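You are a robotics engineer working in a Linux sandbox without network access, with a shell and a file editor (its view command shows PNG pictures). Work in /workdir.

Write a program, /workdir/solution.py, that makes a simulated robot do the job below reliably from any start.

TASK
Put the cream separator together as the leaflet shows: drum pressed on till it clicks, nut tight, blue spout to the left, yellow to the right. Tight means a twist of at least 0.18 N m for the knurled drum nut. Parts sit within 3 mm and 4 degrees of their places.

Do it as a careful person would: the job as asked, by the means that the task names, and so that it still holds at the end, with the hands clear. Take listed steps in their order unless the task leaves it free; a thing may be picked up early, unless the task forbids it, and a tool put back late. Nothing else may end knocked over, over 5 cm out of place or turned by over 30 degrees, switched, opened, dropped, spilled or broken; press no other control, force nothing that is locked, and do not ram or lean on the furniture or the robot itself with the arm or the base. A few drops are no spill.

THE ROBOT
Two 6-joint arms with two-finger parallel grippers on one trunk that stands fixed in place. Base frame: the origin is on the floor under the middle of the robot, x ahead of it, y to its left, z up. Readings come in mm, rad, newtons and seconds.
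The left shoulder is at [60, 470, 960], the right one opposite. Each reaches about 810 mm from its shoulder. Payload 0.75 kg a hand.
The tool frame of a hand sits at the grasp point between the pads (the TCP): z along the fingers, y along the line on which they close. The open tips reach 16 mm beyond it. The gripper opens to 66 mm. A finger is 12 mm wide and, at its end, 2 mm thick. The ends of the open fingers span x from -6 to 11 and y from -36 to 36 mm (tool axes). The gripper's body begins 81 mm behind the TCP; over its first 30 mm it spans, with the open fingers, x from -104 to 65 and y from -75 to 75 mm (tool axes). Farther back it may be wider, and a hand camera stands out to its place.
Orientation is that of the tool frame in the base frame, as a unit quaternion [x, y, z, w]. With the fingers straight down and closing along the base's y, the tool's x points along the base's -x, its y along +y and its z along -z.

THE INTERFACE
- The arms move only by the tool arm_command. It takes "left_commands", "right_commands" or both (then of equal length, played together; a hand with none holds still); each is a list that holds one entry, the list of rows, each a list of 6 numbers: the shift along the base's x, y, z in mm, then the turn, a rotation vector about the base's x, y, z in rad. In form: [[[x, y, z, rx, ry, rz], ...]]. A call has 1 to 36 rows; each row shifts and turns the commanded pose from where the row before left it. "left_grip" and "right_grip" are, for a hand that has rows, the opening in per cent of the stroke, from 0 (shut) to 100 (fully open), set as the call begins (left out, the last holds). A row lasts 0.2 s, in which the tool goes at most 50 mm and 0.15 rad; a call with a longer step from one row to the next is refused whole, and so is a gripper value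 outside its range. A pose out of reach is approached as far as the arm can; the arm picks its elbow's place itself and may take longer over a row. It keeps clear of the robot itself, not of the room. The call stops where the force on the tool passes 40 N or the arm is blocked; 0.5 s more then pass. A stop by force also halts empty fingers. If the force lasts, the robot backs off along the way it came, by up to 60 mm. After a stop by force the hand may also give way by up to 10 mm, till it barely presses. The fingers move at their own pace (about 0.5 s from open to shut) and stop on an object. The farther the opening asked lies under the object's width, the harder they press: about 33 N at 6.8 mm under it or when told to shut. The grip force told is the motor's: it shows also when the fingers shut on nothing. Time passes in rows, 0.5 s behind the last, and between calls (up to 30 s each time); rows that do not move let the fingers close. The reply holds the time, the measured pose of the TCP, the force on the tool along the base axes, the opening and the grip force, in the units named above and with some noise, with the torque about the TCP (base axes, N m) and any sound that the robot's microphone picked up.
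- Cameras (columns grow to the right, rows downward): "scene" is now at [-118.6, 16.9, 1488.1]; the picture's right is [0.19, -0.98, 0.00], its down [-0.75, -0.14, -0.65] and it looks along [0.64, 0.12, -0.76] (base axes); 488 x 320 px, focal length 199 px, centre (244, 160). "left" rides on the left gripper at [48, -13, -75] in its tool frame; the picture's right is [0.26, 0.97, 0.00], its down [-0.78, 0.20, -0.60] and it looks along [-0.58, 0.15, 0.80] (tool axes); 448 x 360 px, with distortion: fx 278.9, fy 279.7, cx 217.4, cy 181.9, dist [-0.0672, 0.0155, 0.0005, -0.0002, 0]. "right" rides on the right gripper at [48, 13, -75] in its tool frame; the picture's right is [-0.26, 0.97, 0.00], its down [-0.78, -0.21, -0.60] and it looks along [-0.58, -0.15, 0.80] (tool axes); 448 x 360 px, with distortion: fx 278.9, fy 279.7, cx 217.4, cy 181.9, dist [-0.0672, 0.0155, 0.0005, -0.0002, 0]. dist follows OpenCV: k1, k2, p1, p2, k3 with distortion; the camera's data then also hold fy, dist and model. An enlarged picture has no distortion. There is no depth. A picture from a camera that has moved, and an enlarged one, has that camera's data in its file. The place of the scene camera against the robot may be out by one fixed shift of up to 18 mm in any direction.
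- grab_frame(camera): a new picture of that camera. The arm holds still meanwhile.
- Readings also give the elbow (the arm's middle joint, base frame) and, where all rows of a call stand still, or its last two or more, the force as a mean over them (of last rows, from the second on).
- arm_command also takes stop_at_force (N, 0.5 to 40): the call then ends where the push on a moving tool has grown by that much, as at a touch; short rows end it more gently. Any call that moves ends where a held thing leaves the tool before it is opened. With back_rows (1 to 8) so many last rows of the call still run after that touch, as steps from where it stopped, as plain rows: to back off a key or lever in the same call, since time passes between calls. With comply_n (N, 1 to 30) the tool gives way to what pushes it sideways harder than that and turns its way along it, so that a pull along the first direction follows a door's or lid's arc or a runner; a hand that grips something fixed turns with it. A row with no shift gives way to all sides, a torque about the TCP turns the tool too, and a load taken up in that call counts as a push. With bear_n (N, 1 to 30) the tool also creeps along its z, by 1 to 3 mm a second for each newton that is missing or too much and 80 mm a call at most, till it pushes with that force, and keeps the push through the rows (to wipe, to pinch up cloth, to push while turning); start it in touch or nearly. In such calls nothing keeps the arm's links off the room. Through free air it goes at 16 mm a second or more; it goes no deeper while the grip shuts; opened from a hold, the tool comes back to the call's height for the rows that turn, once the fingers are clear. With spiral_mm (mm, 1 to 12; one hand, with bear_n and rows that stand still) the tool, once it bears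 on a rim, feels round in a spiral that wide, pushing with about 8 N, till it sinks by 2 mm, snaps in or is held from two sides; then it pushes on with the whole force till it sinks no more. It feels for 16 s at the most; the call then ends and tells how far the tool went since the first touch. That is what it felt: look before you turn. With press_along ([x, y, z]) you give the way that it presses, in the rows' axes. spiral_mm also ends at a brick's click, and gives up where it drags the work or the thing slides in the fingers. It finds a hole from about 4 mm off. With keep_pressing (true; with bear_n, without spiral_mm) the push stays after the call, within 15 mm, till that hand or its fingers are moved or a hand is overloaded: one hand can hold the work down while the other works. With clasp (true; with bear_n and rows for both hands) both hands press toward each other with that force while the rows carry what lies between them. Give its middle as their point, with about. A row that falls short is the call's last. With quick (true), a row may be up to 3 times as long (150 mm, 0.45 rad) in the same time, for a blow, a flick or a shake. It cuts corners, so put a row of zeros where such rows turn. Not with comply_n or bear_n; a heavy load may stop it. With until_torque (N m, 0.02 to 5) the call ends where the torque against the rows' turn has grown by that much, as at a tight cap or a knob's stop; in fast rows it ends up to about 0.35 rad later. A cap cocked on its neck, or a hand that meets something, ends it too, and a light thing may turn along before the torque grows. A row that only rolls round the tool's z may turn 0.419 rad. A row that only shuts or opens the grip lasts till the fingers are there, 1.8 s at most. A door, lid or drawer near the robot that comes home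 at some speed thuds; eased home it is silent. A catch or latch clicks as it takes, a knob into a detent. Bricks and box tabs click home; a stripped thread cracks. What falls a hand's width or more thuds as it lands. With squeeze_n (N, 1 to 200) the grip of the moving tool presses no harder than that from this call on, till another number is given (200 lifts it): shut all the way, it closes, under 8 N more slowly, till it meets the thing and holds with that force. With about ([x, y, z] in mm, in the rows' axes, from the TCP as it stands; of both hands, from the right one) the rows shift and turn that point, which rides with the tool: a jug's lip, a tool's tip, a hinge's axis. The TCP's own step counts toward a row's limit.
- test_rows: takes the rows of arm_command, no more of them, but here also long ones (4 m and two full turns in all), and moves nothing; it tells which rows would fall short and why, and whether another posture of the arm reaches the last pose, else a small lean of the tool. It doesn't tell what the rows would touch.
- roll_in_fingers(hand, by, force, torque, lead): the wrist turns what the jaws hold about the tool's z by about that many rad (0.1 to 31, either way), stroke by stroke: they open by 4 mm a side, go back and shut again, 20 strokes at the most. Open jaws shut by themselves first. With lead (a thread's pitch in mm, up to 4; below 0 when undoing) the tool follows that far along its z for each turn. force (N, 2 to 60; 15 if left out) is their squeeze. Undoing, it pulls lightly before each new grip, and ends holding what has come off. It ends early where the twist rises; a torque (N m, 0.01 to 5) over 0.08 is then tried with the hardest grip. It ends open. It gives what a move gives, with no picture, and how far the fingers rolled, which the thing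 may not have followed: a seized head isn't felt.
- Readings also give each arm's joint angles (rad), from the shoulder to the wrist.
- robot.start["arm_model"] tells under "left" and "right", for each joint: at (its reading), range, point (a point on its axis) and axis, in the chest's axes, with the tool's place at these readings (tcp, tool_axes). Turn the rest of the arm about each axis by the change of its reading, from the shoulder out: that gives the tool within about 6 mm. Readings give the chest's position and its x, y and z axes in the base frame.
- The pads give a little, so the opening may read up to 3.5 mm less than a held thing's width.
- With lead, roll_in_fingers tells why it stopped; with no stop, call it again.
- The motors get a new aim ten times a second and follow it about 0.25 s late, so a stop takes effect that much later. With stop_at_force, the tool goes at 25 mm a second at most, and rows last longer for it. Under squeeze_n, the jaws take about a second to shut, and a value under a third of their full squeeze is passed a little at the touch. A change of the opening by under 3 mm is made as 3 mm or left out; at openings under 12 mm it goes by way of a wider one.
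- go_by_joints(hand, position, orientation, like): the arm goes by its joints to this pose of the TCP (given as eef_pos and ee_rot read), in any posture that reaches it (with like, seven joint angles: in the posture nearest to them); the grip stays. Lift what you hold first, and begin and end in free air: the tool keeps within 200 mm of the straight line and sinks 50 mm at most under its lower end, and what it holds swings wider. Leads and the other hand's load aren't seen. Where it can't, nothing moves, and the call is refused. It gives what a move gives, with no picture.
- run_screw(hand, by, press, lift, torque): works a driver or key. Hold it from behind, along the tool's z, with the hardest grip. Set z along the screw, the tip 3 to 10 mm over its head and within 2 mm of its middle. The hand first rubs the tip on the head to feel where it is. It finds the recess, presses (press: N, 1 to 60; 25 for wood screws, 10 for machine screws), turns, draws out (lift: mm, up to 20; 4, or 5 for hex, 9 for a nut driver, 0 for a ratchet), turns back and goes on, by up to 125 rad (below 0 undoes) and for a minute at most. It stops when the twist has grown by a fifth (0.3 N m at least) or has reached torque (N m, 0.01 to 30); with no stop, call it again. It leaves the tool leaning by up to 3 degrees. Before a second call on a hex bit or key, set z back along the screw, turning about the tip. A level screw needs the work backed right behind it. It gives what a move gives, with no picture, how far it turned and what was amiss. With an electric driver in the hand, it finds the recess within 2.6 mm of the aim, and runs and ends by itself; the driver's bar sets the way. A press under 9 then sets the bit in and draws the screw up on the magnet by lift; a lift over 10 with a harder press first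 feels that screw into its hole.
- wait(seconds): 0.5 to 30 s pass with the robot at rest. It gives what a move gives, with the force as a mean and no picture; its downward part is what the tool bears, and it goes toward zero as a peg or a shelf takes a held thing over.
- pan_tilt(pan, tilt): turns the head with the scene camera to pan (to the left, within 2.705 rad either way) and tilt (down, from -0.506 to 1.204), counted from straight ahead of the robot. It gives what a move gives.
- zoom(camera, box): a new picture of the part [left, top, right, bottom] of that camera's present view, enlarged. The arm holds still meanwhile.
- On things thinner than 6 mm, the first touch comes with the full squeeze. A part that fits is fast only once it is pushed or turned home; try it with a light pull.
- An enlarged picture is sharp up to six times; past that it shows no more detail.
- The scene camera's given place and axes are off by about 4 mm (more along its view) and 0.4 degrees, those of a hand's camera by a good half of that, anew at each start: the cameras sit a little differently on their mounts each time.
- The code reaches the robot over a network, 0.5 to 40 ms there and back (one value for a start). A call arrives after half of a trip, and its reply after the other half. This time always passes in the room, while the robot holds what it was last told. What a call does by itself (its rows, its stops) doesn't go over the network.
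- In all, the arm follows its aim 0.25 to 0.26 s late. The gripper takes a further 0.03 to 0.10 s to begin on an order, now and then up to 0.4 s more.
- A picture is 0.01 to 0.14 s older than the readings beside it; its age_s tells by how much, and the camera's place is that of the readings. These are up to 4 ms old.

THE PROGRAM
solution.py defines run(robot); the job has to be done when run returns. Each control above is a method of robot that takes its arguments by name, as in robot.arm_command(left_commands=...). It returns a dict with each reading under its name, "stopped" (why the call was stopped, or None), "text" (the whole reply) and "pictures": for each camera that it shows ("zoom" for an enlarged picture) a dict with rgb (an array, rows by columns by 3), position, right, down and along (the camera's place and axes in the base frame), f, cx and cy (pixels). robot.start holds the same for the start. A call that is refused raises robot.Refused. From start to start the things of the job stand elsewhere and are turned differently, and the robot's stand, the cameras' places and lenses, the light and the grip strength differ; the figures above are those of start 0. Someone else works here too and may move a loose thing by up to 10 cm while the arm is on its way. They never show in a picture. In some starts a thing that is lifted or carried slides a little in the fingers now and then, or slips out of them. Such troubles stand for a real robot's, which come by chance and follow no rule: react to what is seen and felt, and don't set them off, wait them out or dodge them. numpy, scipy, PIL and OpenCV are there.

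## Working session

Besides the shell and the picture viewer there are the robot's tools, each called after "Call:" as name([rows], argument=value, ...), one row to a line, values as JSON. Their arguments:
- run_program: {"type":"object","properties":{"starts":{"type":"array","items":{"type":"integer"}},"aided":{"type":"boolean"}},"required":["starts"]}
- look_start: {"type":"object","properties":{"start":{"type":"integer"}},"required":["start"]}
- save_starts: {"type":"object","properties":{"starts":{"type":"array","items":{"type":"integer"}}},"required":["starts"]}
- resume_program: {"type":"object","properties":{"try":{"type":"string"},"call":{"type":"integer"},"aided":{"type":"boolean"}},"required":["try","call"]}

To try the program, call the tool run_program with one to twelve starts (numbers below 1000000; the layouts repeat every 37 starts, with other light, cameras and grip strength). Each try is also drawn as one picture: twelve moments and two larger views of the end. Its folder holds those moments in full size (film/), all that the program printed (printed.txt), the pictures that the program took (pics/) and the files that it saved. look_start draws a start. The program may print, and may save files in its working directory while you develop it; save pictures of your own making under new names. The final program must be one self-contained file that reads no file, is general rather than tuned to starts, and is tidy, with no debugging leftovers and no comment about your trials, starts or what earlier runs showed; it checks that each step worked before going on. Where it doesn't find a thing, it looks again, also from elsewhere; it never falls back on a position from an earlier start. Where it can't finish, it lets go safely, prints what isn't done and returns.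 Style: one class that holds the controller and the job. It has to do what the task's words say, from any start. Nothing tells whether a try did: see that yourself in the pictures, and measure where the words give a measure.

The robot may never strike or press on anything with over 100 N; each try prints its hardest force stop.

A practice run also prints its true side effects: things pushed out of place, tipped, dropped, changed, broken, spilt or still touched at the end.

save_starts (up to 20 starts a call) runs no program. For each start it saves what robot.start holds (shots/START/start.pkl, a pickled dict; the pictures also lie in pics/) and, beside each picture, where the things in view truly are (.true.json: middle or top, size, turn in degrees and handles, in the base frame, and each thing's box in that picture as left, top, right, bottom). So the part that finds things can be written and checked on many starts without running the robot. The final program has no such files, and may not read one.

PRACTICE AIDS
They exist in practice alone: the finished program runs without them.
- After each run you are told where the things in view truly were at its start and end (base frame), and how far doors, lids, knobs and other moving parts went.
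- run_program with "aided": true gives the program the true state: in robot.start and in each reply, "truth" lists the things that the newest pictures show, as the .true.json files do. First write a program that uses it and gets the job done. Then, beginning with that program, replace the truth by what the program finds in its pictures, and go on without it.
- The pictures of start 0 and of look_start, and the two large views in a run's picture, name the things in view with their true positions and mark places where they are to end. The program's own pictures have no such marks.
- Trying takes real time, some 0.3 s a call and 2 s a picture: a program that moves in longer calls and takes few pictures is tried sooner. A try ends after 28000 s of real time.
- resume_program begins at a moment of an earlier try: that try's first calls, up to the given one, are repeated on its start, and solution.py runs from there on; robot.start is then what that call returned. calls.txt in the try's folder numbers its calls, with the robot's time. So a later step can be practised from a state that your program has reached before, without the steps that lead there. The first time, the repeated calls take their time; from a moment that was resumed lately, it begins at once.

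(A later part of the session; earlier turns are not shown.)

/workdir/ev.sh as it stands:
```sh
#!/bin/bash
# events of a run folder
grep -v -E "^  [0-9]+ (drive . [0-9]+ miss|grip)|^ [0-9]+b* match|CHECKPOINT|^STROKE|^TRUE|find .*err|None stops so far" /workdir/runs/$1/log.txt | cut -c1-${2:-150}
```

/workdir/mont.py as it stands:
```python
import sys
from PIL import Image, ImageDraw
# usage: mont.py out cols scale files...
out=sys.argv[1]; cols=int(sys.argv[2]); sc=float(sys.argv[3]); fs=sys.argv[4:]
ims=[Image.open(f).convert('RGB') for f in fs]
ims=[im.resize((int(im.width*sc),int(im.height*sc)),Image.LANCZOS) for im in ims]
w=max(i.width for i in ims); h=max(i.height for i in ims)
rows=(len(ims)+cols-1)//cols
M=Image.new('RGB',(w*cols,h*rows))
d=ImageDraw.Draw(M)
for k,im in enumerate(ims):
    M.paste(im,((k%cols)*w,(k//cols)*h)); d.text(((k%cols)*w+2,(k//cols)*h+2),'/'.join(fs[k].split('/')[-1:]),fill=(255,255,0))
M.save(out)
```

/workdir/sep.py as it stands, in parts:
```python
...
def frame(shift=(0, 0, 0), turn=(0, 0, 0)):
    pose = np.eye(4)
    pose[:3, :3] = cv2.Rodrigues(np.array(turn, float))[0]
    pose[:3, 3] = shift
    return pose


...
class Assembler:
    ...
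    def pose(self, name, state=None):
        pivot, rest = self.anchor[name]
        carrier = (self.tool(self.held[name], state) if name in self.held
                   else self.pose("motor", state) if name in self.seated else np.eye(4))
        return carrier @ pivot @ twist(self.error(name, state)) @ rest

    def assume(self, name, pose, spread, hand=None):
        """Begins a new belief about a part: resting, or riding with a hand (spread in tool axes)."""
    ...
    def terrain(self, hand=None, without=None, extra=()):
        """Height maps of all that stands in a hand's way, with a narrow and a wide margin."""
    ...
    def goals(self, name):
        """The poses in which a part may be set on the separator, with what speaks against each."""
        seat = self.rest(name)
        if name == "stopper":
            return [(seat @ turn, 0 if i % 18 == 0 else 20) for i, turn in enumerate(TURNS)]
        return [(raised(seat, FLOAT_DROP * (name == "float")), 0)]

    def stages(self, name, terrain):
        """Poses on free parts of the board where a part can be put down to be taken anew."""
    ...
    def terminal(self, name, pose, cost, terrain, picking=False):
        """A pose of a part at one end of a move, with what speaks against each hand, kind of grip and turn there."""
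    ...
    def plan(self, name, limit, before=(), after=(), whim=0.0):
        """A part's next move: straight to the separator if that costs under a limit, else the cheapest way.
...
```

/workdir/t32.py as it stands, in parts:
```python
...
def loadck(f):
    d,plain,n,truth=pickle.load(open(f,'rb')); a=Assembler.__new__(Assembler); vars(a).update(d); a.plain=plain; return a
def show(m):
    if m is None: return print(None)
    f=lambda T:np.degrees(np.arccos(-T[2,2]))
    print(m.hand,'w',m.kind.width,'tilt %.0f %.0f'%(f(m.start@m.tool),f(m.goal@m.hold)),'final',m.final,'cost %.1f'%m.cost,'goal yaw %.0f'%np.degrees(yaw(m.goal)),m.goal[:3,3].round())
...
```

```bash
cd /workdir; grep -n "" runs/046_start127/log.txt | awk -F: '{print}' | sed -n '/CHECKPOINT blu650/,/CHECKPOINT yel882/p' | grep -v " drive " | cut -d: -f2- | cut -c1-200 | head -120; grep "find blue" runs/046_start127/log.txt
```

```text
CHECKPOINT blu650 call 651
  652 grip r 22 -> 22.4 f0.1
 0654 match blue spout q0.86 R:blu86/190 (33.2 -252.1 0.0 tilt -0.1 0.0 yaw 150.1) err[21.3 73.8  0.1] tt0
 0656 match blue spout q0.85 R:blu85/139 (33.1 -252.1 0.0 tilt -0.1 0.0 yaw 150.1) err[21.2 73.8  0.1] tt0
 0658 match blue spout q0.82 R:blu82/101 (33.0 -252.1 0.0 tilt -0.1 0.2 yaw 150.2) err[21.  73.9  0. ] tt0
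  664 grip r 0 -> 2.4 f33.0
 0666 match blue spout q0.84 R:blu84/108 (34.2 -252.5 10.2 tilt -0.1 0.7 yaw 149.8) err[22.4 74.5 -0.2] tt0
 0669 match blue spout q0.84/0.05 S:yel34,sto32,sto49,blu87/366,blu5/44 R:blu76/99 (-41.1 -148.3 15.3 tilt 0.1 0.2 yaw -150.2) err[-54.1  55.7   0.2] tt1
 0669b match blue spout q0.84 S:yel34,sto32,sto49,blu87/372 R:blu76/99 (-41.1 -148.3 15.2 tilt 0.1 0.2 yaw 52.5) err[-2.1 -3.8  0.3] tt1
 669 SETTLE False
 0671 match blue spout q0.86 S:sto34,blu87/340 R:blu81/95 (-41.0 -148.4 14.9 tilt 0.0 0.3 yaw 52.4) err[-2.1 -3.8  1.1] tt1
 671 SETTLE False
 0673 match blue spout q0.87 S:sto35,sto50,blu88/340 R:blu84/96 (-41.0 -148.4 14.7 tilt 0.0 0.4 yaw 52.3) err[-2.1 -3.9  0.9] tt1
 673 SETTLE False
 0675 match blue spout q0.88 S:sto35,blu88/340 R:blu86/97 (-40.9 -148.5 14.6 tilt 0.0 0.5 yaw 52.3) err[-2.1 -3.9  0.8] tt1
 675 ALIGN False
 675 BRING False
 677 PUT_BACK None
  679 grip r 22 -> 22.4 f0.0
 0682 match blue spout q0.07/0.16 S:sto16,sto40,blu4/389,blu4/54 R:blu14/140,blu36/33 (-9.1 -273.9 45.4 tilt -9.9 -4.4 yaw 149.2) err[ 1.  -3.6 51.3] tt0
 0682b match blue spout q0.12/0.05 S:sto16,sto40,blu14/397,blu4/54 R:blu7/145,blu9/21 (-9.1 -273.9 45.4 tilt -9.9 -4.4 yaw 149.2) err[ 1.  -3.6 51.3] tt0
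TRANSFER blue spout False 
TRUE blue spout [  -9.4 -273.8   -0. ] yaw 156.0 tilt 0 foot [ 0. 32.] motor [566.0, 76.0, 820.0] -90.0
 688 ASTRAY ['blue spout'] []
 695 ASTRAY ['blue spout'] []
 695 find blue spout 9.2 2s (-9.9 -273.9 0.1 tilt -0.1 -0.1 yaw 155.5) err[-0.2 -0.3  0.2] tt0
PLAN blue spout right w3 tilt 0->0 final False cost 10.1 0.6s
CHECKPOINT blu695 call 696
 0698 match blue spout q0.89/0.93 R:blu89/217,blu93/18 (-9.9 -274.0 0.1 tilt -0.1 -0.1 yaw 155.5) err[-0.2 -0.4  0.2] tt0
 0700 match blue spout q0.82 R:blu82/195,blu77/13 (-10.1 -274.2 0.1 tilt -0.1 -0.0 yaw 155.5) err[-0.4 -0.6  0.2] tt0
 0702 match blue spout q0.78 R:blu78/161,blu82/12 (-10.1 -274.3 0.0 tilt -0.0 0.1 yaw 155.4) err[-0.3 -0.7  0. ] tt0
  704 grip r 0 -> 1.7 f33.2
 0706 match blue spout q0.89 R:blu89/124 (-11.5 -276.9 9.6 tilt 0.0 1.0 yaw 154.6) err[-0.2 -1.3  0. ] tt1
 0709 match blue spout q0.85/0.69 S:yel26,yel27,sto34,blu82/74,blu69/43 R:blu87/121 (-41.7 -148.3 14.5 tilt -0.2 0.1 yaw -150.6) err[ 0.5 -0.2  0.4] tt0
 0712 match blue spout q0.83/0.74 S:yel20,yel26,sto35,blu74/65,blu74/50 R:blu87/123 (-41.2 -151.1 0.7 tilt -0.4 0.0 yaw -150.2) err[-0.3 -0.2  0.6] tt0
  714 grip r 22 -> 21.8 f0.0
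 0717 match blue spout q0.85/0.75 S:yel20,yel28,sto34,sto50,blu84/202,blu73/49 R:blu86/216,blu81/16 (-41.7 -152.1 1.0 tilt -0.1 0.1 yaw -150.1) err[-0.8 -0.2  1. ] tt0
TRANSFER blue spout True 
TRUE blue spout [ -40.9 -151.9   -0. ] yaw -150.0 tilt 0 foot [ 0. 32.] motor [566.0, 76.0, 820.0] -90.0
 723 ASTRAY ['yellow spout'] [('yel', np.float64(0.24), 261), ('yel', np.float64(0.42), 37)]
 730 ASTRAY ['yellow spout'] [('yel', np.float64(0.25), 261), ('yel', np.float64(0.41), 37)]
 730 find yellow spout 9.7 1s (-132.0 -323.3 0.1 tilt -0.0 0.0 yaw 176.2) err[ 0.2 -0.4  0.1] tt0
PLAN blue spout left w3 tilt 38->38 final True cost 2.8 0.1s
CHECKPOINT blu730 call 731
  732 grip l 22 -> 22.4 f0.0
 0734 match blue spout q0.75 L:blu75/297 (-41.5 -151.8 0.5 tilt -0.0 0.0 yaw -150.1) err[-0.6  0.1  0.5] tt0
 0736 match blue spout q0.77 L:blu77/234 (-41.1 -151.7 0.5 tilt 0.0 -0.0 yaw -150.1) err[-0.1  0.1  0.5] tt0
 0738 match blue spout q0.81 L:blu81/166 (-40.8 -152.0 0.3 tilt 0.0 0.0 yaw -150.1) err[ 0.1 -0.1  0.4] tt0
  745 grip l 0 -> 2.4 f33.1
 0747 match blue spout q0.87 L:blu87/134 (-40.3 -155.2 13.9 tilt -0.7 -0.2 yaw -151.6) err[ 0.4 -0.8 -0.2] tt0
  749 grip r 66 -> 66.0 f0.0
 0755 match blue spout q0.70/0.85 S:blu77/213,blu69/9 L:sto40,cov45,blu84/135 R:cov44,blu62/309,blu96/15 S:sto48,blu86/136,blu71/9 R:cov47,blu61/290,blu93/12 (0.2 1.9 185.8 tilt 0.2 0.2 yaw -179.9) er
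 0763 match blue spout q0.73/0.74 S:bow36,blu76/213,blu46/12 L:cov49,yel47,blu79/99 R:cov41,blu71/408,blu83/30 S:sto48,blu79/183,blu45/10 R:cov39,blu68/342,blu89/23 (-0.2 0.4 131.3 tilt -0.3 -0.3 yaw 
 0769 match blue spout q0.75/0.68 S:dru46,blu74/167,blu60/14 L:mot49,blu81/81 R:dru34,blu72/339,blu79/28 S:sto46,blu80/142,blu43/11 R:dru45,blu74/274,blu71/20 (0.5 -0.1 112.1 tilt -0.1 -0.0 yaw 179.9)
  772 grip l 22 -> 22.4 f0.0
 0778 match blue spout q0.71/0.78 S:blu78/246 L:blu72/223 R:dru38,blu65/417,blu79/43 S:sto46,blu79/212 R:dru47,blu70/344,blu77/30 (1.1 -0.6 111.7 tilt -0.0 -0.1 yaw 179.6) err[ 0.4 -0.4 -0.1] tt0
TRANSFER blue spout True [1.27 0.27 0.14 0.27]
TRUE blue spout [  0.3  -0.2 112. ] yaw 179.0 tilt 0 foot [112. 144.] motor [566.0, 76.0, 820.0] -90.0
PLAN yellow spout right w50 tilt 0->0 final False cost 9.3 0.8s
CHECKPOINT yel784 call 785
 0788 match yellow spout q0.80 R:yel80/265 (-132.3 -323.5 0.3 tilt -0.1 0.0 yaw 176.2) err[-0.2 -0.6  0.4] tt0
 0790 match yellow spout q0.75 R:yel75/290,yel97/9 (-132.3 -323.5 0.4 tilt -0.1 -0.0 yaw 176.0) err[-0.  -0.6  0.4] tt0
 0792 match yellow spout q0.75 R:yel75/306 (-132.5 -323.6 0.4 tilt -0.1 0.1 yaw 176.0) err[-0.2 -0.7  0.4] tt0
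  797 grip r 0 -> 49.0 f33.4
 0799 match yellow spout q0.76 R:yel76/268 (-133.0 -324.1 12.2 tilt -0.1 0.2 yaw 175.9) err[ 0.3 -1.2  0.2] tt0
 0802 match yellow spout q0.56/0.27 S:sto46,yel89/162,yel27/47 R:yel37/270 (-141.0 -180.4 15.1 tilt -0.4 -0.2 yaw -59.9) err[-0.7 -1.   0.9] tt1
 0802b match yellow spout q0.56/0.63 S:sto46,yel88/163,yel63/47 R:yel37/270 (-140.9 -180.4 15.1 tilt -0.4 -0.1 yaw -61.5) err[-1.  -0.2  1. ] tt1
 0805 match yellow spout q0.70/0.66 S:sto39,yel90/166,yel66/49 R:yel57/270 (-142.4 -181.2 0.9 tilt -0.2 -0.1 yaw -60.2) err[-1.1 -0.6  0.8] tt0
  807 grip r 65 -> 64.9 f0.1
 0810 match yellow spout q0.84/0.71 S:sto39,yel91/239,yel66/49 R:sto19,yel77/267,yel98/8 (-142.0 -181.3 0.6 tilt -0.1 0.4 yaw -60.3) err[-0.7 -0.5  0.8] tt0
TRANSFER yellow spout True 
TRUE yellow spout [-141.5 -180.5   -0. ] yaw -60.0 tilt 0 foot [ 0. 32.] motor [566.0, 76.0, 820.0] -90.0
PLAN yellow spout left w50 tilt 30->30 final True cost 1.0 0.1s
CHECKPOINT yel816 call 817
  819 grip l 65 -> 65.3 f0.0
 0821 match yellow spout q0.73/0.88 L:yel73/296,yel88/30 (-142.0 -181.2 0.6 tilt 0.0 0.3 yaw -60.1) err[-0.6 -0.5  0.7] tt0
 0823 match yellow spout q0.68 L:yel68/325 (-142.3 -181.0 0.6 tilt 0.0 0.2 yaw -60.1) err[-0.9 -0.4  0.7] tt0
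 0825 match yellow spout q0.71 L:yel71/339 (-142.3 -181.1 0.6 tilt 0.0 0.1 yaw -60.1) err[-0.9 -0.5  0.6] tt0
  828 grip l 0 -> 48.3 f33.2
 0830 match yellow spout q0.66 L:yel66/294 (-139.9 -181.9 13.2 tilt -0.4 0.4 yaw -59.8) err[-0.4 -0.3  0.2] tt0
   !831 arm_command stopped in row 16 (left hand): the held thing left the tool; the commanded pose is now the measured one stopped in row 16 (left hand): the held thing left the tool; the commanded p
 831 TRAVEL False
 831 BRING False
  833 grip l 65 -> 64.9 f0.0
 0839 match yellow spout q0.14/0.00 S:yel16/341,yel0/50 L:dru48,yel4/141 R: S:sto0,sto7,yel17/273,yel0/36 R: (0.4 -0.4 138.0 tilt 0.0 0.0 yaw -0.1) err[131.3 208.6 138. ] tt0
 0839b match yellow spout q0.38/0.05 S:yel36/332,yel4/50 L:nut38,blu27,yel32/77 R: S:sto0,sto7,yel43/272,yel7/38 R: (-17.2 -0.2 129.9 tilt -0.6 -2.0 yaw -0.3) err[113.4 208.3 128.8] tt0
 0839bb match yellow spout q0.60/0.06 S:yel65/332,yel6/50 L:blu43,yel28/78 R: S:sto0,sto7,yel63/270,yel7/36 R: (0.2 -0.6 111.8 tilt 0.3 0.0 yaw -0.8) err[130.8 208.5 111.8] tt0
TRANSFER yellow spout False [ 0.3  26.25  0.33  0.66]
TRUE yellow spout [-163.6 -237.4   -0. ] yaw 82.0 tilt 0 foot [ 0. 32.] motor [566.0, 76.0, 820.0] -90.0
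 845 ASTRAY ['stopper'] [('sto', np.float64(0.0), 49), ('sto', np.float64(0.16), 28)]
 852 ASTRAY ['stopper'] [('sto', np.float64(0.01), 49), ('sto', np.float64(0.19), 28)]
 852 find stopper 3.7 1s (-147.8 -23.3 12.9 tilt -82.0 7.4 yaw -96.8) err[-2.4 -0.6  3.1] tt96
PLAN yellow spout left w3 tilt 37->38 final True cost 1.7 0.1s
CHECKPOINT yel852 call 853
  854 grip l 24 -> 23.8 f0.1
 0856 match yellow spout q0.36 L:yel36/80 (0.1 -0.9 111.9 tilt 0.3 0.1 yaw 0.2) err[131.4 208.2 112. ] tt0
 0856b match yellow spout q0.62 L:yel62/55 (0.9 -1.0 112.1 tilt 0.2 0.5 yaw -0.0) err[132.  208.2 112.4] tt0
 0858 match yellow spout q0.44 L:yel44/75 (0.9 -0.9 112.1 tilt 0.3 0.5 yaw 1.2) err[132.6 208.3 112.4] tt0
 0858b match yellow spout q0.62 L:yel62/41 (0.3 -0.3 112.1 tilt 0.5 0.2 yaw 4.9) err[134.3 209.  112.2] tt0
 0860 match yellow spout q0.40 L:yel40/66 (0.3 -0.5 111.8 tilt 0.6 0.1 yaw 5.1) err[134.4 208.7 111.9] tt0
  865 grip l 0 -> 1.4 f33.4
 0867 match yellow spout q0.23 L:blu0,yel23/112 (-0.0 0.9 181.1 tilt 1.0 -0.3 yaw 5.3) err[134.3 210.  180.9] tt0
 0867b match yellow spout q0.25 L:blu0,yel25/174 (-0.0 0.9 181.1 tilt 1.0 -0.3 yaw 5.3) err[134.3 210.  180.9] tt0
 0867bb match yellow spout q0.25 L:blu0,yel25/174 (-0.0 0.9 181.1 tilt 1.0 -0.3 yaw 5.3) err[134.3 210.  180.9] tt0
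 867 LIFT 0.0
 870 PUT_BACK None
  872 grip l 24 -> 24.5 f0.1
 0876 match yellow spout q0.71/0.00 S:yel82/58,yel0/48 L:blu34,blu44,yel52/35 R: (1.5 -0.1 111.6 tilt 0.1 -0.6 yaw 4.7) err[135.3 208.9 111.3] tt0
 0876b match yellow spout q0.72 S:yel83/58,yel97/12 L:blu34,yel53/35 R: (1.4 -0.1 111.7 tilt 0.1 -0.5 yaw 179.6) err[132.7 274.7 112.1] tt0
TRANSFER yellow spout 0.0 
TRUE yellow spout [-163.6 -237.4   -0. ] yaw 82.0 tilt 0 foot [ 0. 32.] motor [566.0, 76.0, 820.0] -90.0
PLAN yellow spout left w3 tilt 37->38 final False cost 12.5 1.4s
CHECKPOINT yel882 call 883
 10 find blue spout 9.5 1s (33.6 -251.2 0.0 tilt -0.0 0.0 yaw -1.9) err[-0.8 -0.4  0.1] tt0
 646 find blue spout 0.0 0s  
 649 find blue spout 2.8 1s (33.7 -251.7 -0.0 tilt -0.0 0.0 yaw 150.2) err[21.6 74.2  0. ] tt0
 695 find blue spout 9.2 2s (-9.9 -273.9 0.1 tilt -0.1 -0.1 yaw 155.5) err[-0.2 -0.3  0.2] tt0
```

```bash
cd /workdir; cd runs/046_start127/ov; ls 06[4-9]*.jpg; cd /workdir; python mont.py v/a.png 3 0.6 runs/046_start127/ov/0649*.jpg runs/046_start127/ov/065*.jpg runs/046_start127/ov/066*.jpg
```

```text
0646_left.jpg
0649_right.jpg
0654_right.jpg
0656_right.jpg
0658_right.jpg
0666_right.jpg
0669_right.jpg
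0669_scene.jpg
0669b_right.jpg
0669b_scene.jpg
0671_right.jpg
0671_scene.jpg
0673_right.jpg
0673_scene.jpg
0675_right.jpg
0675_scene.jpg
0682_right.jpg
0682_scene.jpg
0682b_right.jpg
0682b_scene.jpg
0688_astray.jpg
0695_astray.jpg
0698_right.jpg
```

```bash
cd /workdir; grep -n -E "^ ?6[34][0-9] |^ 06[34][0-9]" runs/046_start127/log.txt | cut -c1-220; ls runs/046_start127/ov/06[34]*; python mont.py v/a.png 2 0.8 runs/046_start127/ov/06[34]*astray.jpg runs/046_start127/ov/0646_left.jpg runs/046_start127/ov/0649_right.jpg
```

```text
514: 0646 match motor q0.83 L:mot83/175,cov47 (0.0 0.0 0.0 tilt -0.0 0.0) err[0.  0.  0.2] tt0
515: 646 find blue spout 0.0 0s  
518: 0649 match motor q0.78 R:mot78/158,nut44 (0.0 0.0 0.0 tilt -0.0 0.0) err[0.  0.  0.2] tt0
519: 649 find blue spout 2.8 1s (33.7 -251.7 -0.0 tilt -0.0 0.0 yaw 150.2) err[21.6 74.2  0. ] tt0
runs/046_start127/ov/0646.pkl
runs/046_start127/ov/0646_left.jpg
runs/046_start127/ov/0649.pkl
runs/046_start127/ov/0649_right.jpgTraceback (most recent call last):
  File "/workdir/mont.py", line 5, in <module>
    ims=[Image.open(f).convert('RGB') for f in fs]
         ~~~~~~~~~~^^^
    fp = builtins.open(filename, "rb")
FileNotFoundError: [Errno 2] No such file or directory: 'runs/046_start127/ov/06[34]*astray.jpg'
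```

View /workdir/v/a.png

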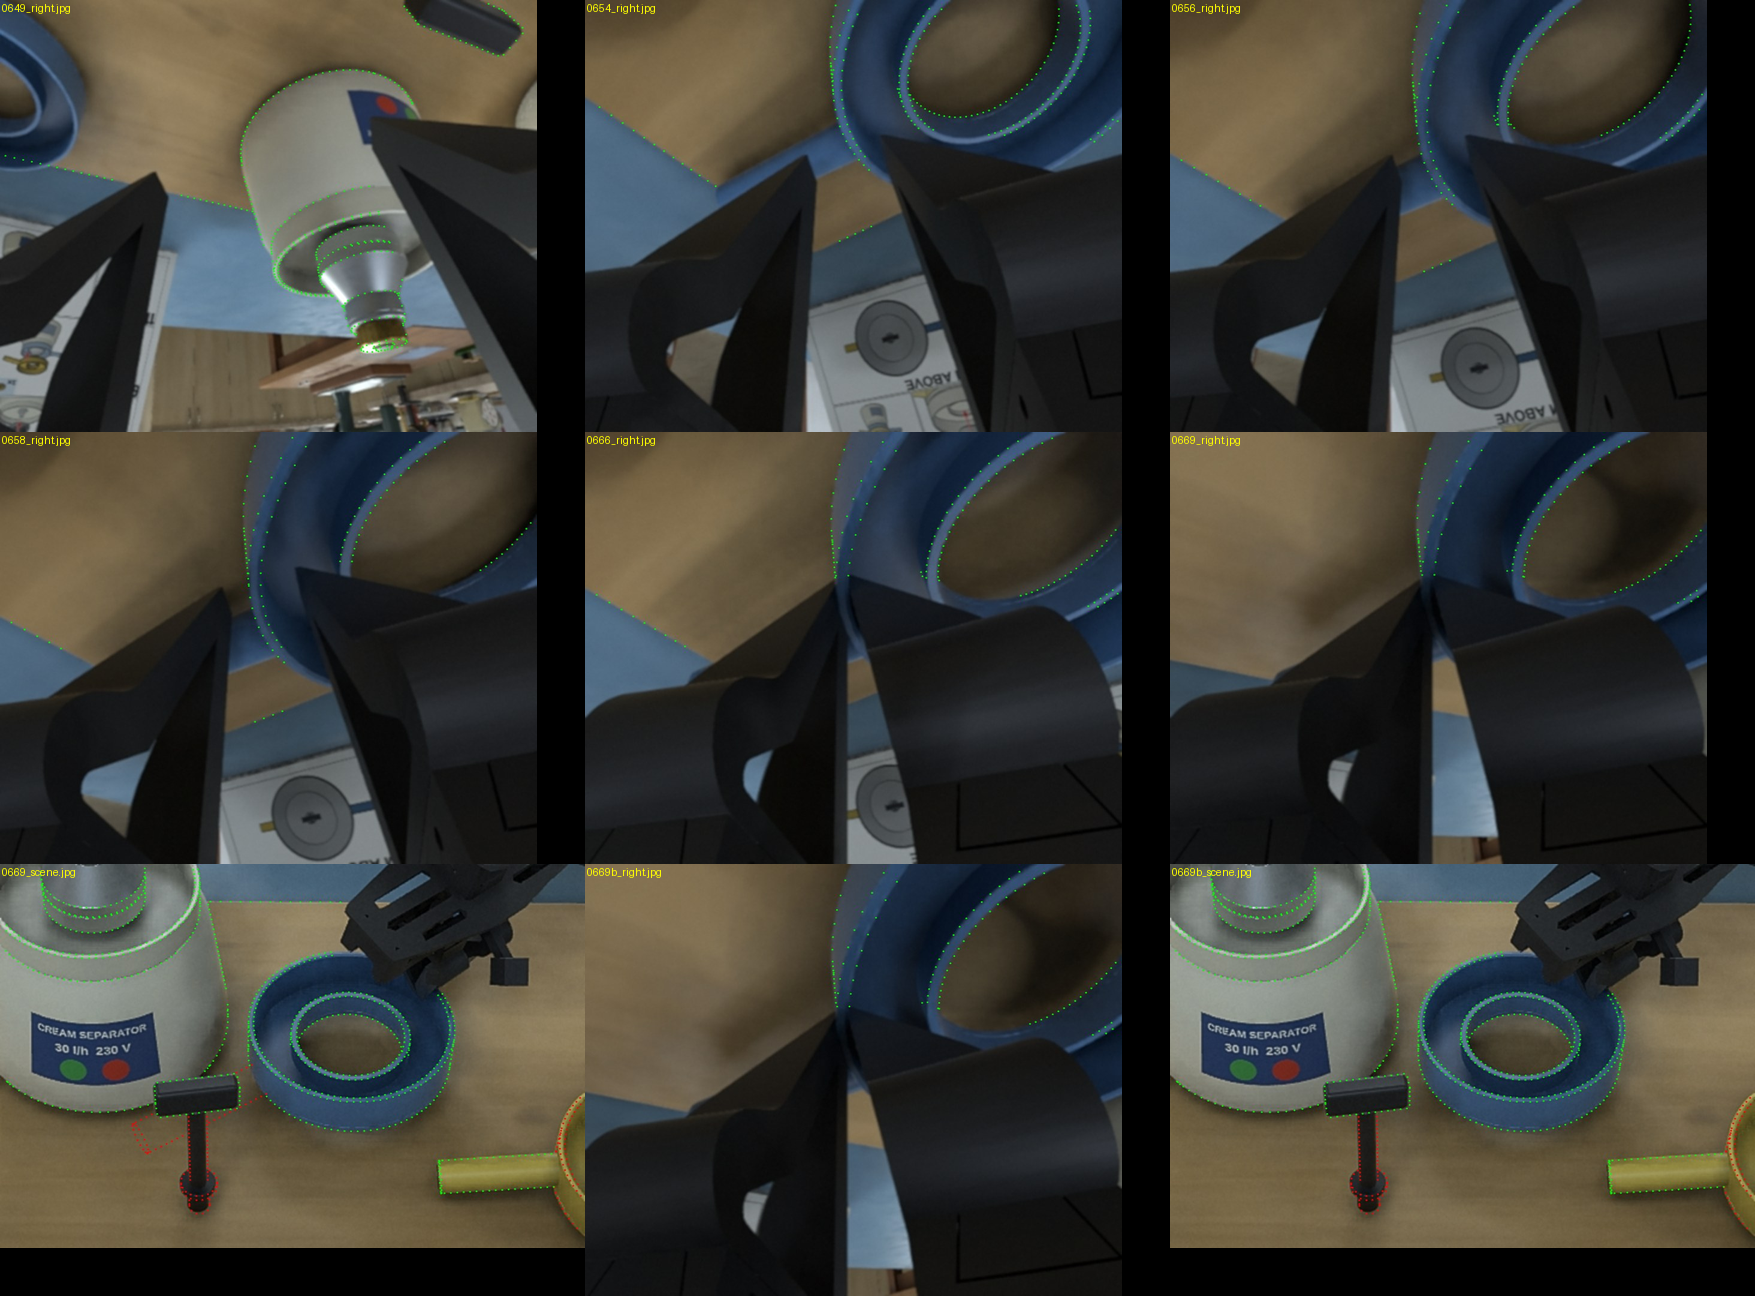

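```bash
cd /workdir; sed -n 495,522p runs/046_start127/log.txt | cut -c1-220; ./ev.sh 046_start127 | head -30; cat t32.py
```

```text
  606 drive l 1 miss [1.3 -0.8 -0.1|-0.2 0.1 0.1] F [ 6 -5 -1] w45.6 
  607 drive l 1 miss [1.6 0.8 -0.8|0.3 -0.2 0.3] F [ 5 -4 -2] w45.6 
  608 drive l 1 miss [0.3 0.0 -0.5|0.2 0.2 0.2] F [ 5 -4 -2] w45.6 
  610 grip l 0 -> 27.5 f33.3
  611 drive l 2 miss [2.2 -0.8 0.7|0.0 -0.2 0.3] F [ 0 -1  6] w27.9 {'push': 2, 'learn': False}
  612 drive l 2 miss [0.4 -0.1 0.6|0.2 -0.1 0.0] F [-2  0  4] w27.2 {'push': 2, 'learn': False}
  613 drive l 2 miss [0.5 0.2 0.6|-0.5 0.3 0.8] F [-4  1  5] w27.5 {'push': 2, 'learn': False}
  614 grip l 46 -> 46.2 f0.0
STROKE (range(7, 14, 2), 200, 2) 0.46 h162.7 rel 294 z926 motor [566.0, 76.0] -90 helper [ 0 -1 18] [ -0.9 -41.9 129.3]
  615 drive l 4 miss [1.4 -0.7 -0.5|0.1 0.1 0.2] F [ 7 -4 -2] w46.2 {'learn': False}
  616 drive l 6 miss [2.9 -0.2 -0.8|0.0 -0.1 0.4] F [ 6 -4 -2] w46.2 
  617 drive l 3 miss [1.0 -3.2 0.9|-0.4 -0.1 -0.8] F [3 1 3] w46.2 
  618 drive r 6 miss [1.2 -0.8 3.5|-0.0 -0.1 -0.4] F [ 4 -1  2] w66.0 
HEADING -0.3
TRUE nut [  0.   0. 162.] yaw -156.0 tilt 0 foot [162. 174.] motor [566.0, 76.0, 820.0] -90.0
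PLAN stopper left w44 tilt 55->55 final True cost 2.6 0.3s
PLAN blue spout None
  644 grip l 66 -> 66.0 f0.2
  645 drive l 3 miss [-0.1 0.8 -0.2|0.1 0.6 -0.1] F [-7  5 -2] w66.0 
 0646 match motor q0.83 L:mot83/175,cov47 (0.0 0.0 0.0 tilt -0.0 0.0) err[0.  0.  0.2] tt0
 646 find blue spout 0.0 0s  
  647 drive l 3 miss [-0.9 -0.9 -0.6|-0.2 -0.2 -0.4] F [4 0 3] w66.0 
  648 drive r 3 miss [1.5 2.5 1.9|0.2 -0.2 -0.7] F [-5 -5  0] w66.0 
 0649 match motor q0.78 R:mot78/158,nut44 (0.0 0.0 0.0 tilt -0.0 0.0) err[0.  0.  0.2] tt0
 649 find blue spout 2.8 1s (33.7 -251.7 -0.0 tilt -0.0 0.0 yaw 150.2) err[21.6 74.2  0. ] tt0
  650 drive r 3 miss [1.9 -1.5 2.3|-0.6 -0.3 -0.3] F [ 3 -1  2] w66.0 
PLAN blue spout right w3 tilt 15->15 final False cost 10.2 0.6s
CHECKPOINT blu650 call 651
 10 find leaflet 5.5 0s (218.9 -276.0 -6.8 tilt 30.2 -3.0 yaw -6.2) 
PLAN stopper None
PLAN stopper right w12 tilt 65->65 final False cost 19.9 7.8s
TRANSFER stopper True 
PLAN drum left w14 tilt 30->30 final True cost 1.1 0.1s
   !106 arm_command None heard: snap
 106 PRESS True
TRANSFER drum True [0.19 0.45 0.15 0.  ]
PLAN cone left w22 tilt 30->30 final True cost 0.7 0.1s
TRANSFER cone True [0.46 0.61 0.51 0.  ]
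PLAN cover right w35 tilt 60->60 final True cost 4.1 0.1s
TRANSFER cover True [0.71 0.48 0.48 0.  ]
PLAN nut right w29 tilt 53->52 final True cost 3.4 0.1s
TRANSFER nut True [0.16 0.49 0.64 0.  ]
 293 BEAR_DOWN None
HEADING -0.3
PLAN stopper left w44 tilt 55->55 final True cost 2.6 0.3s
PLAN blue spout None
 646 find blue spout 0.0 0s  
PLAN blue spout right w3 tilt 15->15 final False cost 10.2 0.6s
 669 SETTLE False
 671 SETTLE False
 673 SETTLE False
 675 ALIGN False
 675 BRING False
 677 PUT_BACK None
TRANSFER blue spout False 
 688 ASTRAY ['blue spout'] []
 695 ASTRAY ['blue spout'] []
PLAN blue spout right w3 tilt 0->0 final False cost 10.1 0.6s
from t25 import *
import glob
def loadck(f):
    d,plain,n,truth=pickle.load(open(f,'rb')); a=Assembler.__new__(Assembler); vars(a).update(d); a.plain=plain; return a
def show(m):
    if m is None: return print(None)
    f=lambda T:np.degrees(np.arccos(-T[2,2]))
    print(m.hand,'w',m.kind.width,'tilt %.0f %.0f'%(f(m.start@m.tool),f(m.goal@m.hold)),'final',m.final,'cost %.1f'%m.cost,'goal yaw %.0f'%np.degrees(yaw(m.goal)),m.goal[:3,3].round())
if __name__=='__main__':
  for f in sorted(glob.glob('runs/043_start94/ck_sto*.pkl')):
    a=loadck(f); print(f,a.pose('stopper')[:3,3].round(),np.degrees(yaw(a.pose('stopper'))).round(),a.pose('motor')[:3,3].round()); show(a.plan('stopper',DIRECT))
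    g=Assembler.goals
    a.goals=lambda n:[(p,c) for p,c in g(a,n) if c==0]
    show(a.plan('stopper',DIRECT))
    t=a.terrain(without='stopper')
    for p,c in g(a,'stopper')[:18]:
        e=a.terminal('stopper',p,0,t); print(np.degrees(yaw(p)).round(),e.costs.min((1,2)).round(1),end=' ')
```

```bash
cd /workdir; cat > t54.py <<'E'
from t32 import *
import time
a=loadck('runs/046_start127/ck_blu650.pkl')
P=a.pose('blue spout'); print(P[:3,3],np.degrees(yaw(P)))
for n in a.anchor: print(n,a.pose(n)[:3,3].round(),np.degrees(yaw(a.pose(n))).round())
a.assume('blue spout',frame(P[:3,3],(0,0,np.radians(-2))),RESTING)
n='blue spout'
for i in range(3):
    t=time.time(); m=a.plan(n,DIRECT); show(m); print(time.time()-t)
t=a.terrain(without=n)
e=a.terminal(n,a.pose(n),0,t,True); print(e.costs.shape); 
for h in (0,1): print(e.costs[h].min(0).round(1))
st=a.stages(n,t); print(len(st)); 
import collections
print(collections.Counter((int(p[0,3]),int(p[1,3])) for p,c in st))
print(collections.Counter(int(np.degrees(yaw(p)).round()) for p,c in st))
g=a.terminal(n,*a.goals(n)[0],t)
for h in (0,1): print(g.costs[h].min(0).round(1))
E
OMP_NUM_THREADS=1 python t54.py
```

```text
[ 594.86 -167.19  757.95] 150.21074213252015
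motor [561.  85. 758.] 0.0
board [510.  84. 758.] -0.0
holder [600. 229. 758.] 0.0
leaflet [ 780. -193.  751.] -6.0
bowl [581. 396. 758.] -0.0
yellow spout [ 435. -237.  758.] 180.0
chamber [415. 256. 758.] -0.0
float [425. 358. 758.] -0.0
stopper [423.  24. 758.] 99.0
drum [561.  85. 865.] -30.0
cone [561.  84. 881.] -20.0
cover [562.  84. 877.] 40.0
nut [561.  85. 921.] -60.0
blue spout [ 595. -167.  758.] 150.0
None
1.776108741760254
None
1.7526040077209473
None
1.706068515777588
(2, 20, 36)
[inf inf inf inf inf inf inf inf inf inf inf inf inf inf inf inf inf inf inf inf inf inf inf inf inf inf inf inf inf inf inf inf inf inf inf inf]
[0.  0.1 0.1 0.1 0.1 0.1 0.1 0.1 0.1 0.2 0.2 0.3 0.4 0.5 0.6 0.7 0.8 1.1 inf inf inf inf inf inf 1.5 1.1 0.8 0.7 0.6 0.5 0.4 0.3 0.2 0.1 0.1 0.1]
83
Counter({(545, -126): 8, (570, -186): 7, (520, -126): 7, (545, -96): 7, (520, -66): 7, (545, -156): 6, (545, -66): 6, (570, -156): 6, (570, -126): 6, (520, -96): 6, (570, -66): 5, (570, -96): 4, (570, -216): 4, (570, -246): 4})
Counter({60: 14, 30: 12, 0: 12, -150: 10, 90: 7, 120: 7, -120: 6, 150: 6, 180: 4, -90: 3, -30: 2})
[inf inf inf inf inf inf 2.5 1.1 0.7 0.5 0.4 0.3 0.3 0.2 0.2 0.2 0.2 0.3 0.3 0.4 0.6 0.8 1.6 inf inf inf inf inf inf inf inf inf inf inf inf inf]
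[inf inf inf inf inf inf inf inf inf inf inf inf inf inf inf inf inf inf 2.8 1.9 1.5 1.4 1.7 1.9 1.5 1.5 1.7 2.4 5.4 inf inf inf inf inf inf inf]
```

```bash
cd /workdir; n=$(grep -n "PLAN stopper" runs/046_start128/log.txt | tail -1 | cut -d: -f1); tail -n +$n runs/046_start128/log.txt | sed -E 's/ [SLR]:[^ ]*//g' | cut -c1-170 | head -70
```

```text
PLAN stopper left w44 tilt 45->45 final True cost 1.7 0.4s
CHECKPOINT sto1145 call 1146
  1147 drive r 3 miss [-0.9 0.6 1.6|0.1 -0.1 0.0] F [ 2 -1  2] w66.1 
  1148 drive l 3 miss [-1.7 -0.2 -0.8|0.1 0.1 -0.4] F [-4  7 -3] w63.7 
 1149 match stopper q0.97/0.75 (0.3 -2.4 207.5 tilt -0.1 0.2 yaw 89.0) err[ 1.2  0.8 -0.4] tt0
  1150 drive l 4 miss [-0.8 -1.2 -0.5|-0.0 -0.1 -0.7] F [-6  7 -4] w63.7 
 1151 match stopper q0.95/0.81 (0.3 -2.9 207.8 tilt -0.2 0.2 yaw 89.0) err[ 1.1  0.3 -0.1] tt0
  1152 drive l 3 miss [-0.9 -0.2 0.7|-0.3 -0.1 -0.5] F [-5  5 -1] w63.7 
 1153 match stopper q0.86/0.69 (0.3 -2.9 207.9 tilt -0.4 0.1 yaw 89.0) err[0.9 0.2 0. ] tt0
  1154 drive r 3 miss [0.1 0.4 -0.5|-0.2 -0.2 -0.1] F [-8 -5 -3] w66.1 
  1156 grip l 0 -> 42.8 f32.9
 1161 match stopper q0.82/0.61 (-0.9 -3.3 208.1 tilt 0.5 -0.2 yaw 88.6) err[ 0.6 -0.5  0.2] tt1
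  1162 drive l 1 miss [0.8 -1.0 -0.1|0.1 0.1 -0.2] F [ 2 -3 13] w42.8 {'push': 12, 'learn': False}
 1167 match stopper q0.81/0.56 (-0.9 -3.2 208.1 tilt 0.3 -0.2 yaw 89.0) err[ 0.4 -0.4  0.2] tt1
 1167 PRESS True
  1168 drive l 1 miss [0.1 -0.8 0.1|-0.1 0.2 -0.1] F [ 6 -8  3] w42.8 {'learn': False}
  1169 drive l 1 miss [0.0 -2.0 0.1|-0.1 -0.0 -0.2] F [ 4 -6 -1] w42.8 
  1170 drive l 1 miss [-0.4 -1.1 -0.0|-0.2 -0.1 -0.1] F [ 6 -8  2] w42.8 
  1171 drive l 1 miss [-0.4 -1.0 0.1|-0.2 -0.1 -0.4] F [-3  2  1] w42.8 
  1172 drive l 1 miss [0.1 0.1 0.1|0.2 0.2 0.1] F [-5  7  0] w42.8 
 1177 match stopper q0.79/0.60 (-0.8 -0.8 208.1 tilt 0.1 -0.2 yaw 89.5) err[0.2 0.  0.2] tt1
  1178 drive l 1 miss [-0.0 -0.9 -0.1|0.1 0.1 0.1] F [ 6 -9  3] w42.8 
  1179 drive l 1 miss [-0.0 -0.8 -0.1|0.1 0.1 0.1] F [ 4 -8  2] w42.8 
  1180 drive l 1 miss [-0.0 -0.7 -0.1|0.1 0.1 0.1] F [ 3 -4  1] w42.8 
  1182 grip l 64 -> 63.7 f0.0
  1183 drive l 6 miss [0.9 0.8 -1.5|0.3 0.1 -0.1] F [ 6 -7  2] w63.7 
 1188 match stopper q0.83/0.54 (-0.8 -0.4 208.0 tilt 0.0 -0.3 yaw 89.0) err[ 0.2 -0.7  0.1] tt1
 1188b match stopper q0.81/0.56 (0.0 -0.3 207.8 tilt -0.7 -0.5 yaw 90.5) err[ 0.4 -0.7 -0.1] tt1
TRANSFER stopper True [0.68 0.19 0.28 0.  ]
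TRUE stopper [ -1.    0.  207.9] yaw -90.0 tilt 1 foot [208. 312.] motor [515.0, 76.0, 820.0] -90.0
CHECKPOINT right call 1189
  1190 grip l 66 -> 63.7 f0.1
  1191 drive l 26 miss [2.0 0.5 0.2|0.1 -1.0 -0.7] F [0 1 2] w63.7 
  1192 drive r 3 miss [1.9 0.6 -1.0|-0.0 -0.4 0.1] F [7 4 0] w66.1 
 1198 match blue spout q0.80/0.08 (-0.6 -0.2 112.1 tilt -0.1 -0.1 yaw -179.4) err[ 7.9 -0.   0.2] tt0
 1198b match blue spout q0.79/0.69 (-0.6 -0.2 112.1 tilt -0.1 -0.1 yaw -168.1) err[ 0.1 -0.9  0.2] tt0
 1201 match yellow spout q0.83/0.29 (-0.9 -0.7 138.0 tilt -0.0 0.0 yaw 3.1) err[-1.1 -0.6  0. ] tt0
 1201b match yellow spout q0.84/0.81 (-0.9 -0.8 137.9 tilt -0.0 -0.0 yaw 5.4) err[ 0.3 -0.6 -0. ] tt0
 1204 match chamber q0.69 (-1.1 -0.6 163.7 tilt 0.1 0.1) err[-0.  -0.5 -0.3] tt0
 1207 match bowl q0.77 (-1.0 0.2 200.5 tilt 0.1 0.0) err[0.1 0.2 0.5] tt0
 1210 match stopper q0.79/0.84 (-0.5 -0.4 207.9 tilt -0.0 -0.2 yaw 89.3) err[ 0.5 -0.5  0. ] tt1
INSPECT ['blue spout', 'yellow spout']
EST blu[-0.7 -0.2]-168.1 yel[-0.9 -0.7]5.5 cha[-1.1 -0.6] flo[-2.   0.3] bow[-1.1  0.2] sto[-0.5 -0.4]89.3
TRU blu[-9.  0.]-168/886 yel[2. 0.]5/912 cha[-1.  0.]-106/943 flo[-2.  0.]137/949 bow[-1.  0.]-100/1000 sto[-1.  0.]-90/1018 motor [515.0, 76.0] -90.0
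PLAN blue spout left w19 tilt 40->40 final True cost 1.4 0.1s
CHECKPOINT blu1210 call 1211
  1212 drive r 3 miss [-0.0 1.4 -1.0|0.2 -0.2 0.1] F [ 2 -1  3] w66.1 
  1213 grip l 38 -> 37.8 f0.1
  1214 drive l 3 miss [2.0 -2.2 -1.4|-0.6 -0.4 -1.3] F [ 6 -1 -1] w37.8 
 1215 match blue spout q0.79 (-0.5 0.5 112.2 tilt -0.0 -0.1 yaw -168.2) err[ 0.2 -0.1  0.3] tt0
  1216 drive l 4 miss [0.6 -0.1 -1.6|-0.2 0.1 -0.6] F [-2  0  2] w37.8 
 1217 match blue spout q0.76 (-0.4 0.7 112.3 tilt 0.0 -0.2 yaw -168.1) err[ 0.3 -0.   0.5] tt0
  1218 drive l 2 miss [1.5 -1.6 0.7|-0.4 -0.5 -0.5] F [-5  2  1] w37.8 
 1219 match blue spout q0.74 (-0.3 0.8 112.3 tilt 0.1 -0.3 yaw -168.1) err[0.4 0.1 0.6] tt0
  1220 drive l 1 miss [1.4 -0.8 0.0|-0.3 -0.4 -0.5] F [ 4 -1 -2] w37.8 
  1221 drive l 1 miss [0.8 -0.3 0.3|-0.1 -0.4 -0.6] F [ 6 -2 -2] w37.8 
  1222 drive l 1 miss [0.1 0.1 -0.5|0.0 -0.2 -0.5] F [ 5 -2 -2] w37.8 
  1223 drive r 3 miss [-0.4 -1.2 1.1|-0.0 -0.1 -0.1] F [-5 -3  0] w66.1 
  1225 grip l 0 -> 17.6 f33.2
 1230 match blue spout q0.91/0.75 (-0.5 -0.3 111.9 tilt 0.1 -0.1 yaw -168.0) err[0.1 0.  0. ] tt0
  1231 drive l 6 miss [0.4 0.3 -0.3|0.2 0.1 0.0] F [-5  2  0] w17.6 {'learn': False}
  1233 grip l 38 -> 37.6 f0.0
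  1234 drive l 6 miss [-0.3 -0.0 -3.1|0.6 0.5 -0.3] F [ 0  0 -4] w37.6 
 1239 match blue spout q0.79/0.66 (0.1 0.2 112.0 tilt 0.2 -0.2 yaw 179.9) err[ 0.2 -0.6  0.2] tt0
TRANSFER blue spout True [0.19 0.02 0.32 0.09]
TRUE blue spout [  0.    0.7 112. ] yaw 180.0 tilt 0 foot [112. 144.] motor [515.0, 76.0, 820.0] -90.0
  1240 grip l 66 -> 65.7 f0.0
  1241 drive l 3 miss [0.6 0.8 1.6|0.8 -0.3 0.3] F [ 1  0 -2] w65.7 
  1242 drive r 6 miss [0.9 -2.5 -1.3|0.1 0.1 -0.3] F [-7 -2  0] w66.1 
 1248 match blue spout q0.84/0.69 (0.1 0.4 112.2 tilt 0.1 -0.1 yaw 179.9) err[ 0.2 -0.4  0.3] tt0
```

```bash
cd /workdir; ./ev.sh 046_start107 | sed -n '1,8p'; ./ev.sh 046_start107 | tail -32; grep "TRUE stopper" runs/046_start107/log.txt
```

```text
 10 find leaflet 5.2 1s (180.6 -223.2 -6.9 tilt 30.4 -0.7 yaw -1.8) 
PLAN stopper left w44 tilt 50->50 final False cost 14.1 9.0s
PLAN drum right w14 tilt 30->30 final True cost 0.8 0.1s
   !76 arm_command None heard: snap
 76 PRESS True
TRANSFER drum True [0.22 0.27 0.14 0.  ]
PLAN cone right w22 tilt 23->30 final True cost 1.2 0.1s
TRANSFER cone True [0.58 0.55 0.48 0.  ]
PLAN blue spout right w3 tilt 23->23 final True cost 0.7 0.0s
TRANSFER blue spout True [0.3  0.18 0.24 0.07]
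PLAN yellow spout right w50 tilt 30->30 final True cost 1.6 0.1s
TRANSFER yellow spout True [1.07 0.27 0.02 0.37]
PLAN chamber right w3 tilt 37->38 final True cost 0.7 0.1s
TRANSFER chamber True [0.86 1.06 0.67 0.  ]
PLAN float left w43 tilt 53->52 final True cost 7.8 0.1s
TRANSFER float True [2.38 0.1  0.28 0.  ]
PLAN float right w43 tilt 30->30 final True cost 0.4 0.1s
TRANSFER float True [2.27 0.26 0.37 0.  ]
PLAN float right w43 tilt 30->30 final True cost 0.4 0.1s
TRANSFER float True [0.51 0.29 0.52 0.  ]
PLAN bowl left w4 tilt 0->0 final False cost 8.5 0.4s
TRANSFER bowl True 
PLAN bowl right w4 tilt 30->30 final True cost 0.5 0.1s
TRANSFER bowl True [0.46 0.3  0.18 0.  ]
PLAN stopper left w44 tilt 50->50 final False cost 14.3 1.9s
TRANSFER stopper False 
 1143 ASTRAY ['stopper'] []
 1151 ASTRAY ['stopper'] []
PLAN stopper left w9 tilt 16->15 final False cost 19.5 3.4s
TRANSFER stopper True 
PLAN stopper left w9 tilt 16->15 final False cost 19.0 2.6s
TRANSFER stopper True 
PLAN stopper right w44 tilt 27->65 final True cost 4.2 0.4s
 1229 APPROACH False
TRANSFER stopper False 
 1235 ASTRAY ['stopper'] []
 1243 ASTRAY ['stopper'] []
PLAN stopper None
PLAN stopper None
END calls 1253 real 2987s sim 1395s cpu 138s {'wait': (18, 25), 'arm_command': (701, 2524), 'grab_frame': (60, 26), 'pan_tilt': (1, 1), 'zoom': (473, 
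TRUE stopper [-157.   302.   -43.1] yaw 164.0 tilt 93 foot [-4. 21.] motor [566.0, -78.0, 820.0] -90.0
TRUE stopper [-143.    50.   -43.1] yaw -30.0 tilt 93 foot [-4. 21.] motor [566.0, -78.0, 820.0] -90.0
TRUE stopper [-137.   100.   -43.1] yaw -60.0 tilt 93 foot [-4. 21.] motor [566.0, -78.0, 820.0] -90.0
TRUE stopper [-70.  125.  -43.1] yaw -53.0 tilt 93 foot [-4. 21.] motor [566.0, -78.0, 820.0] -90.0
```

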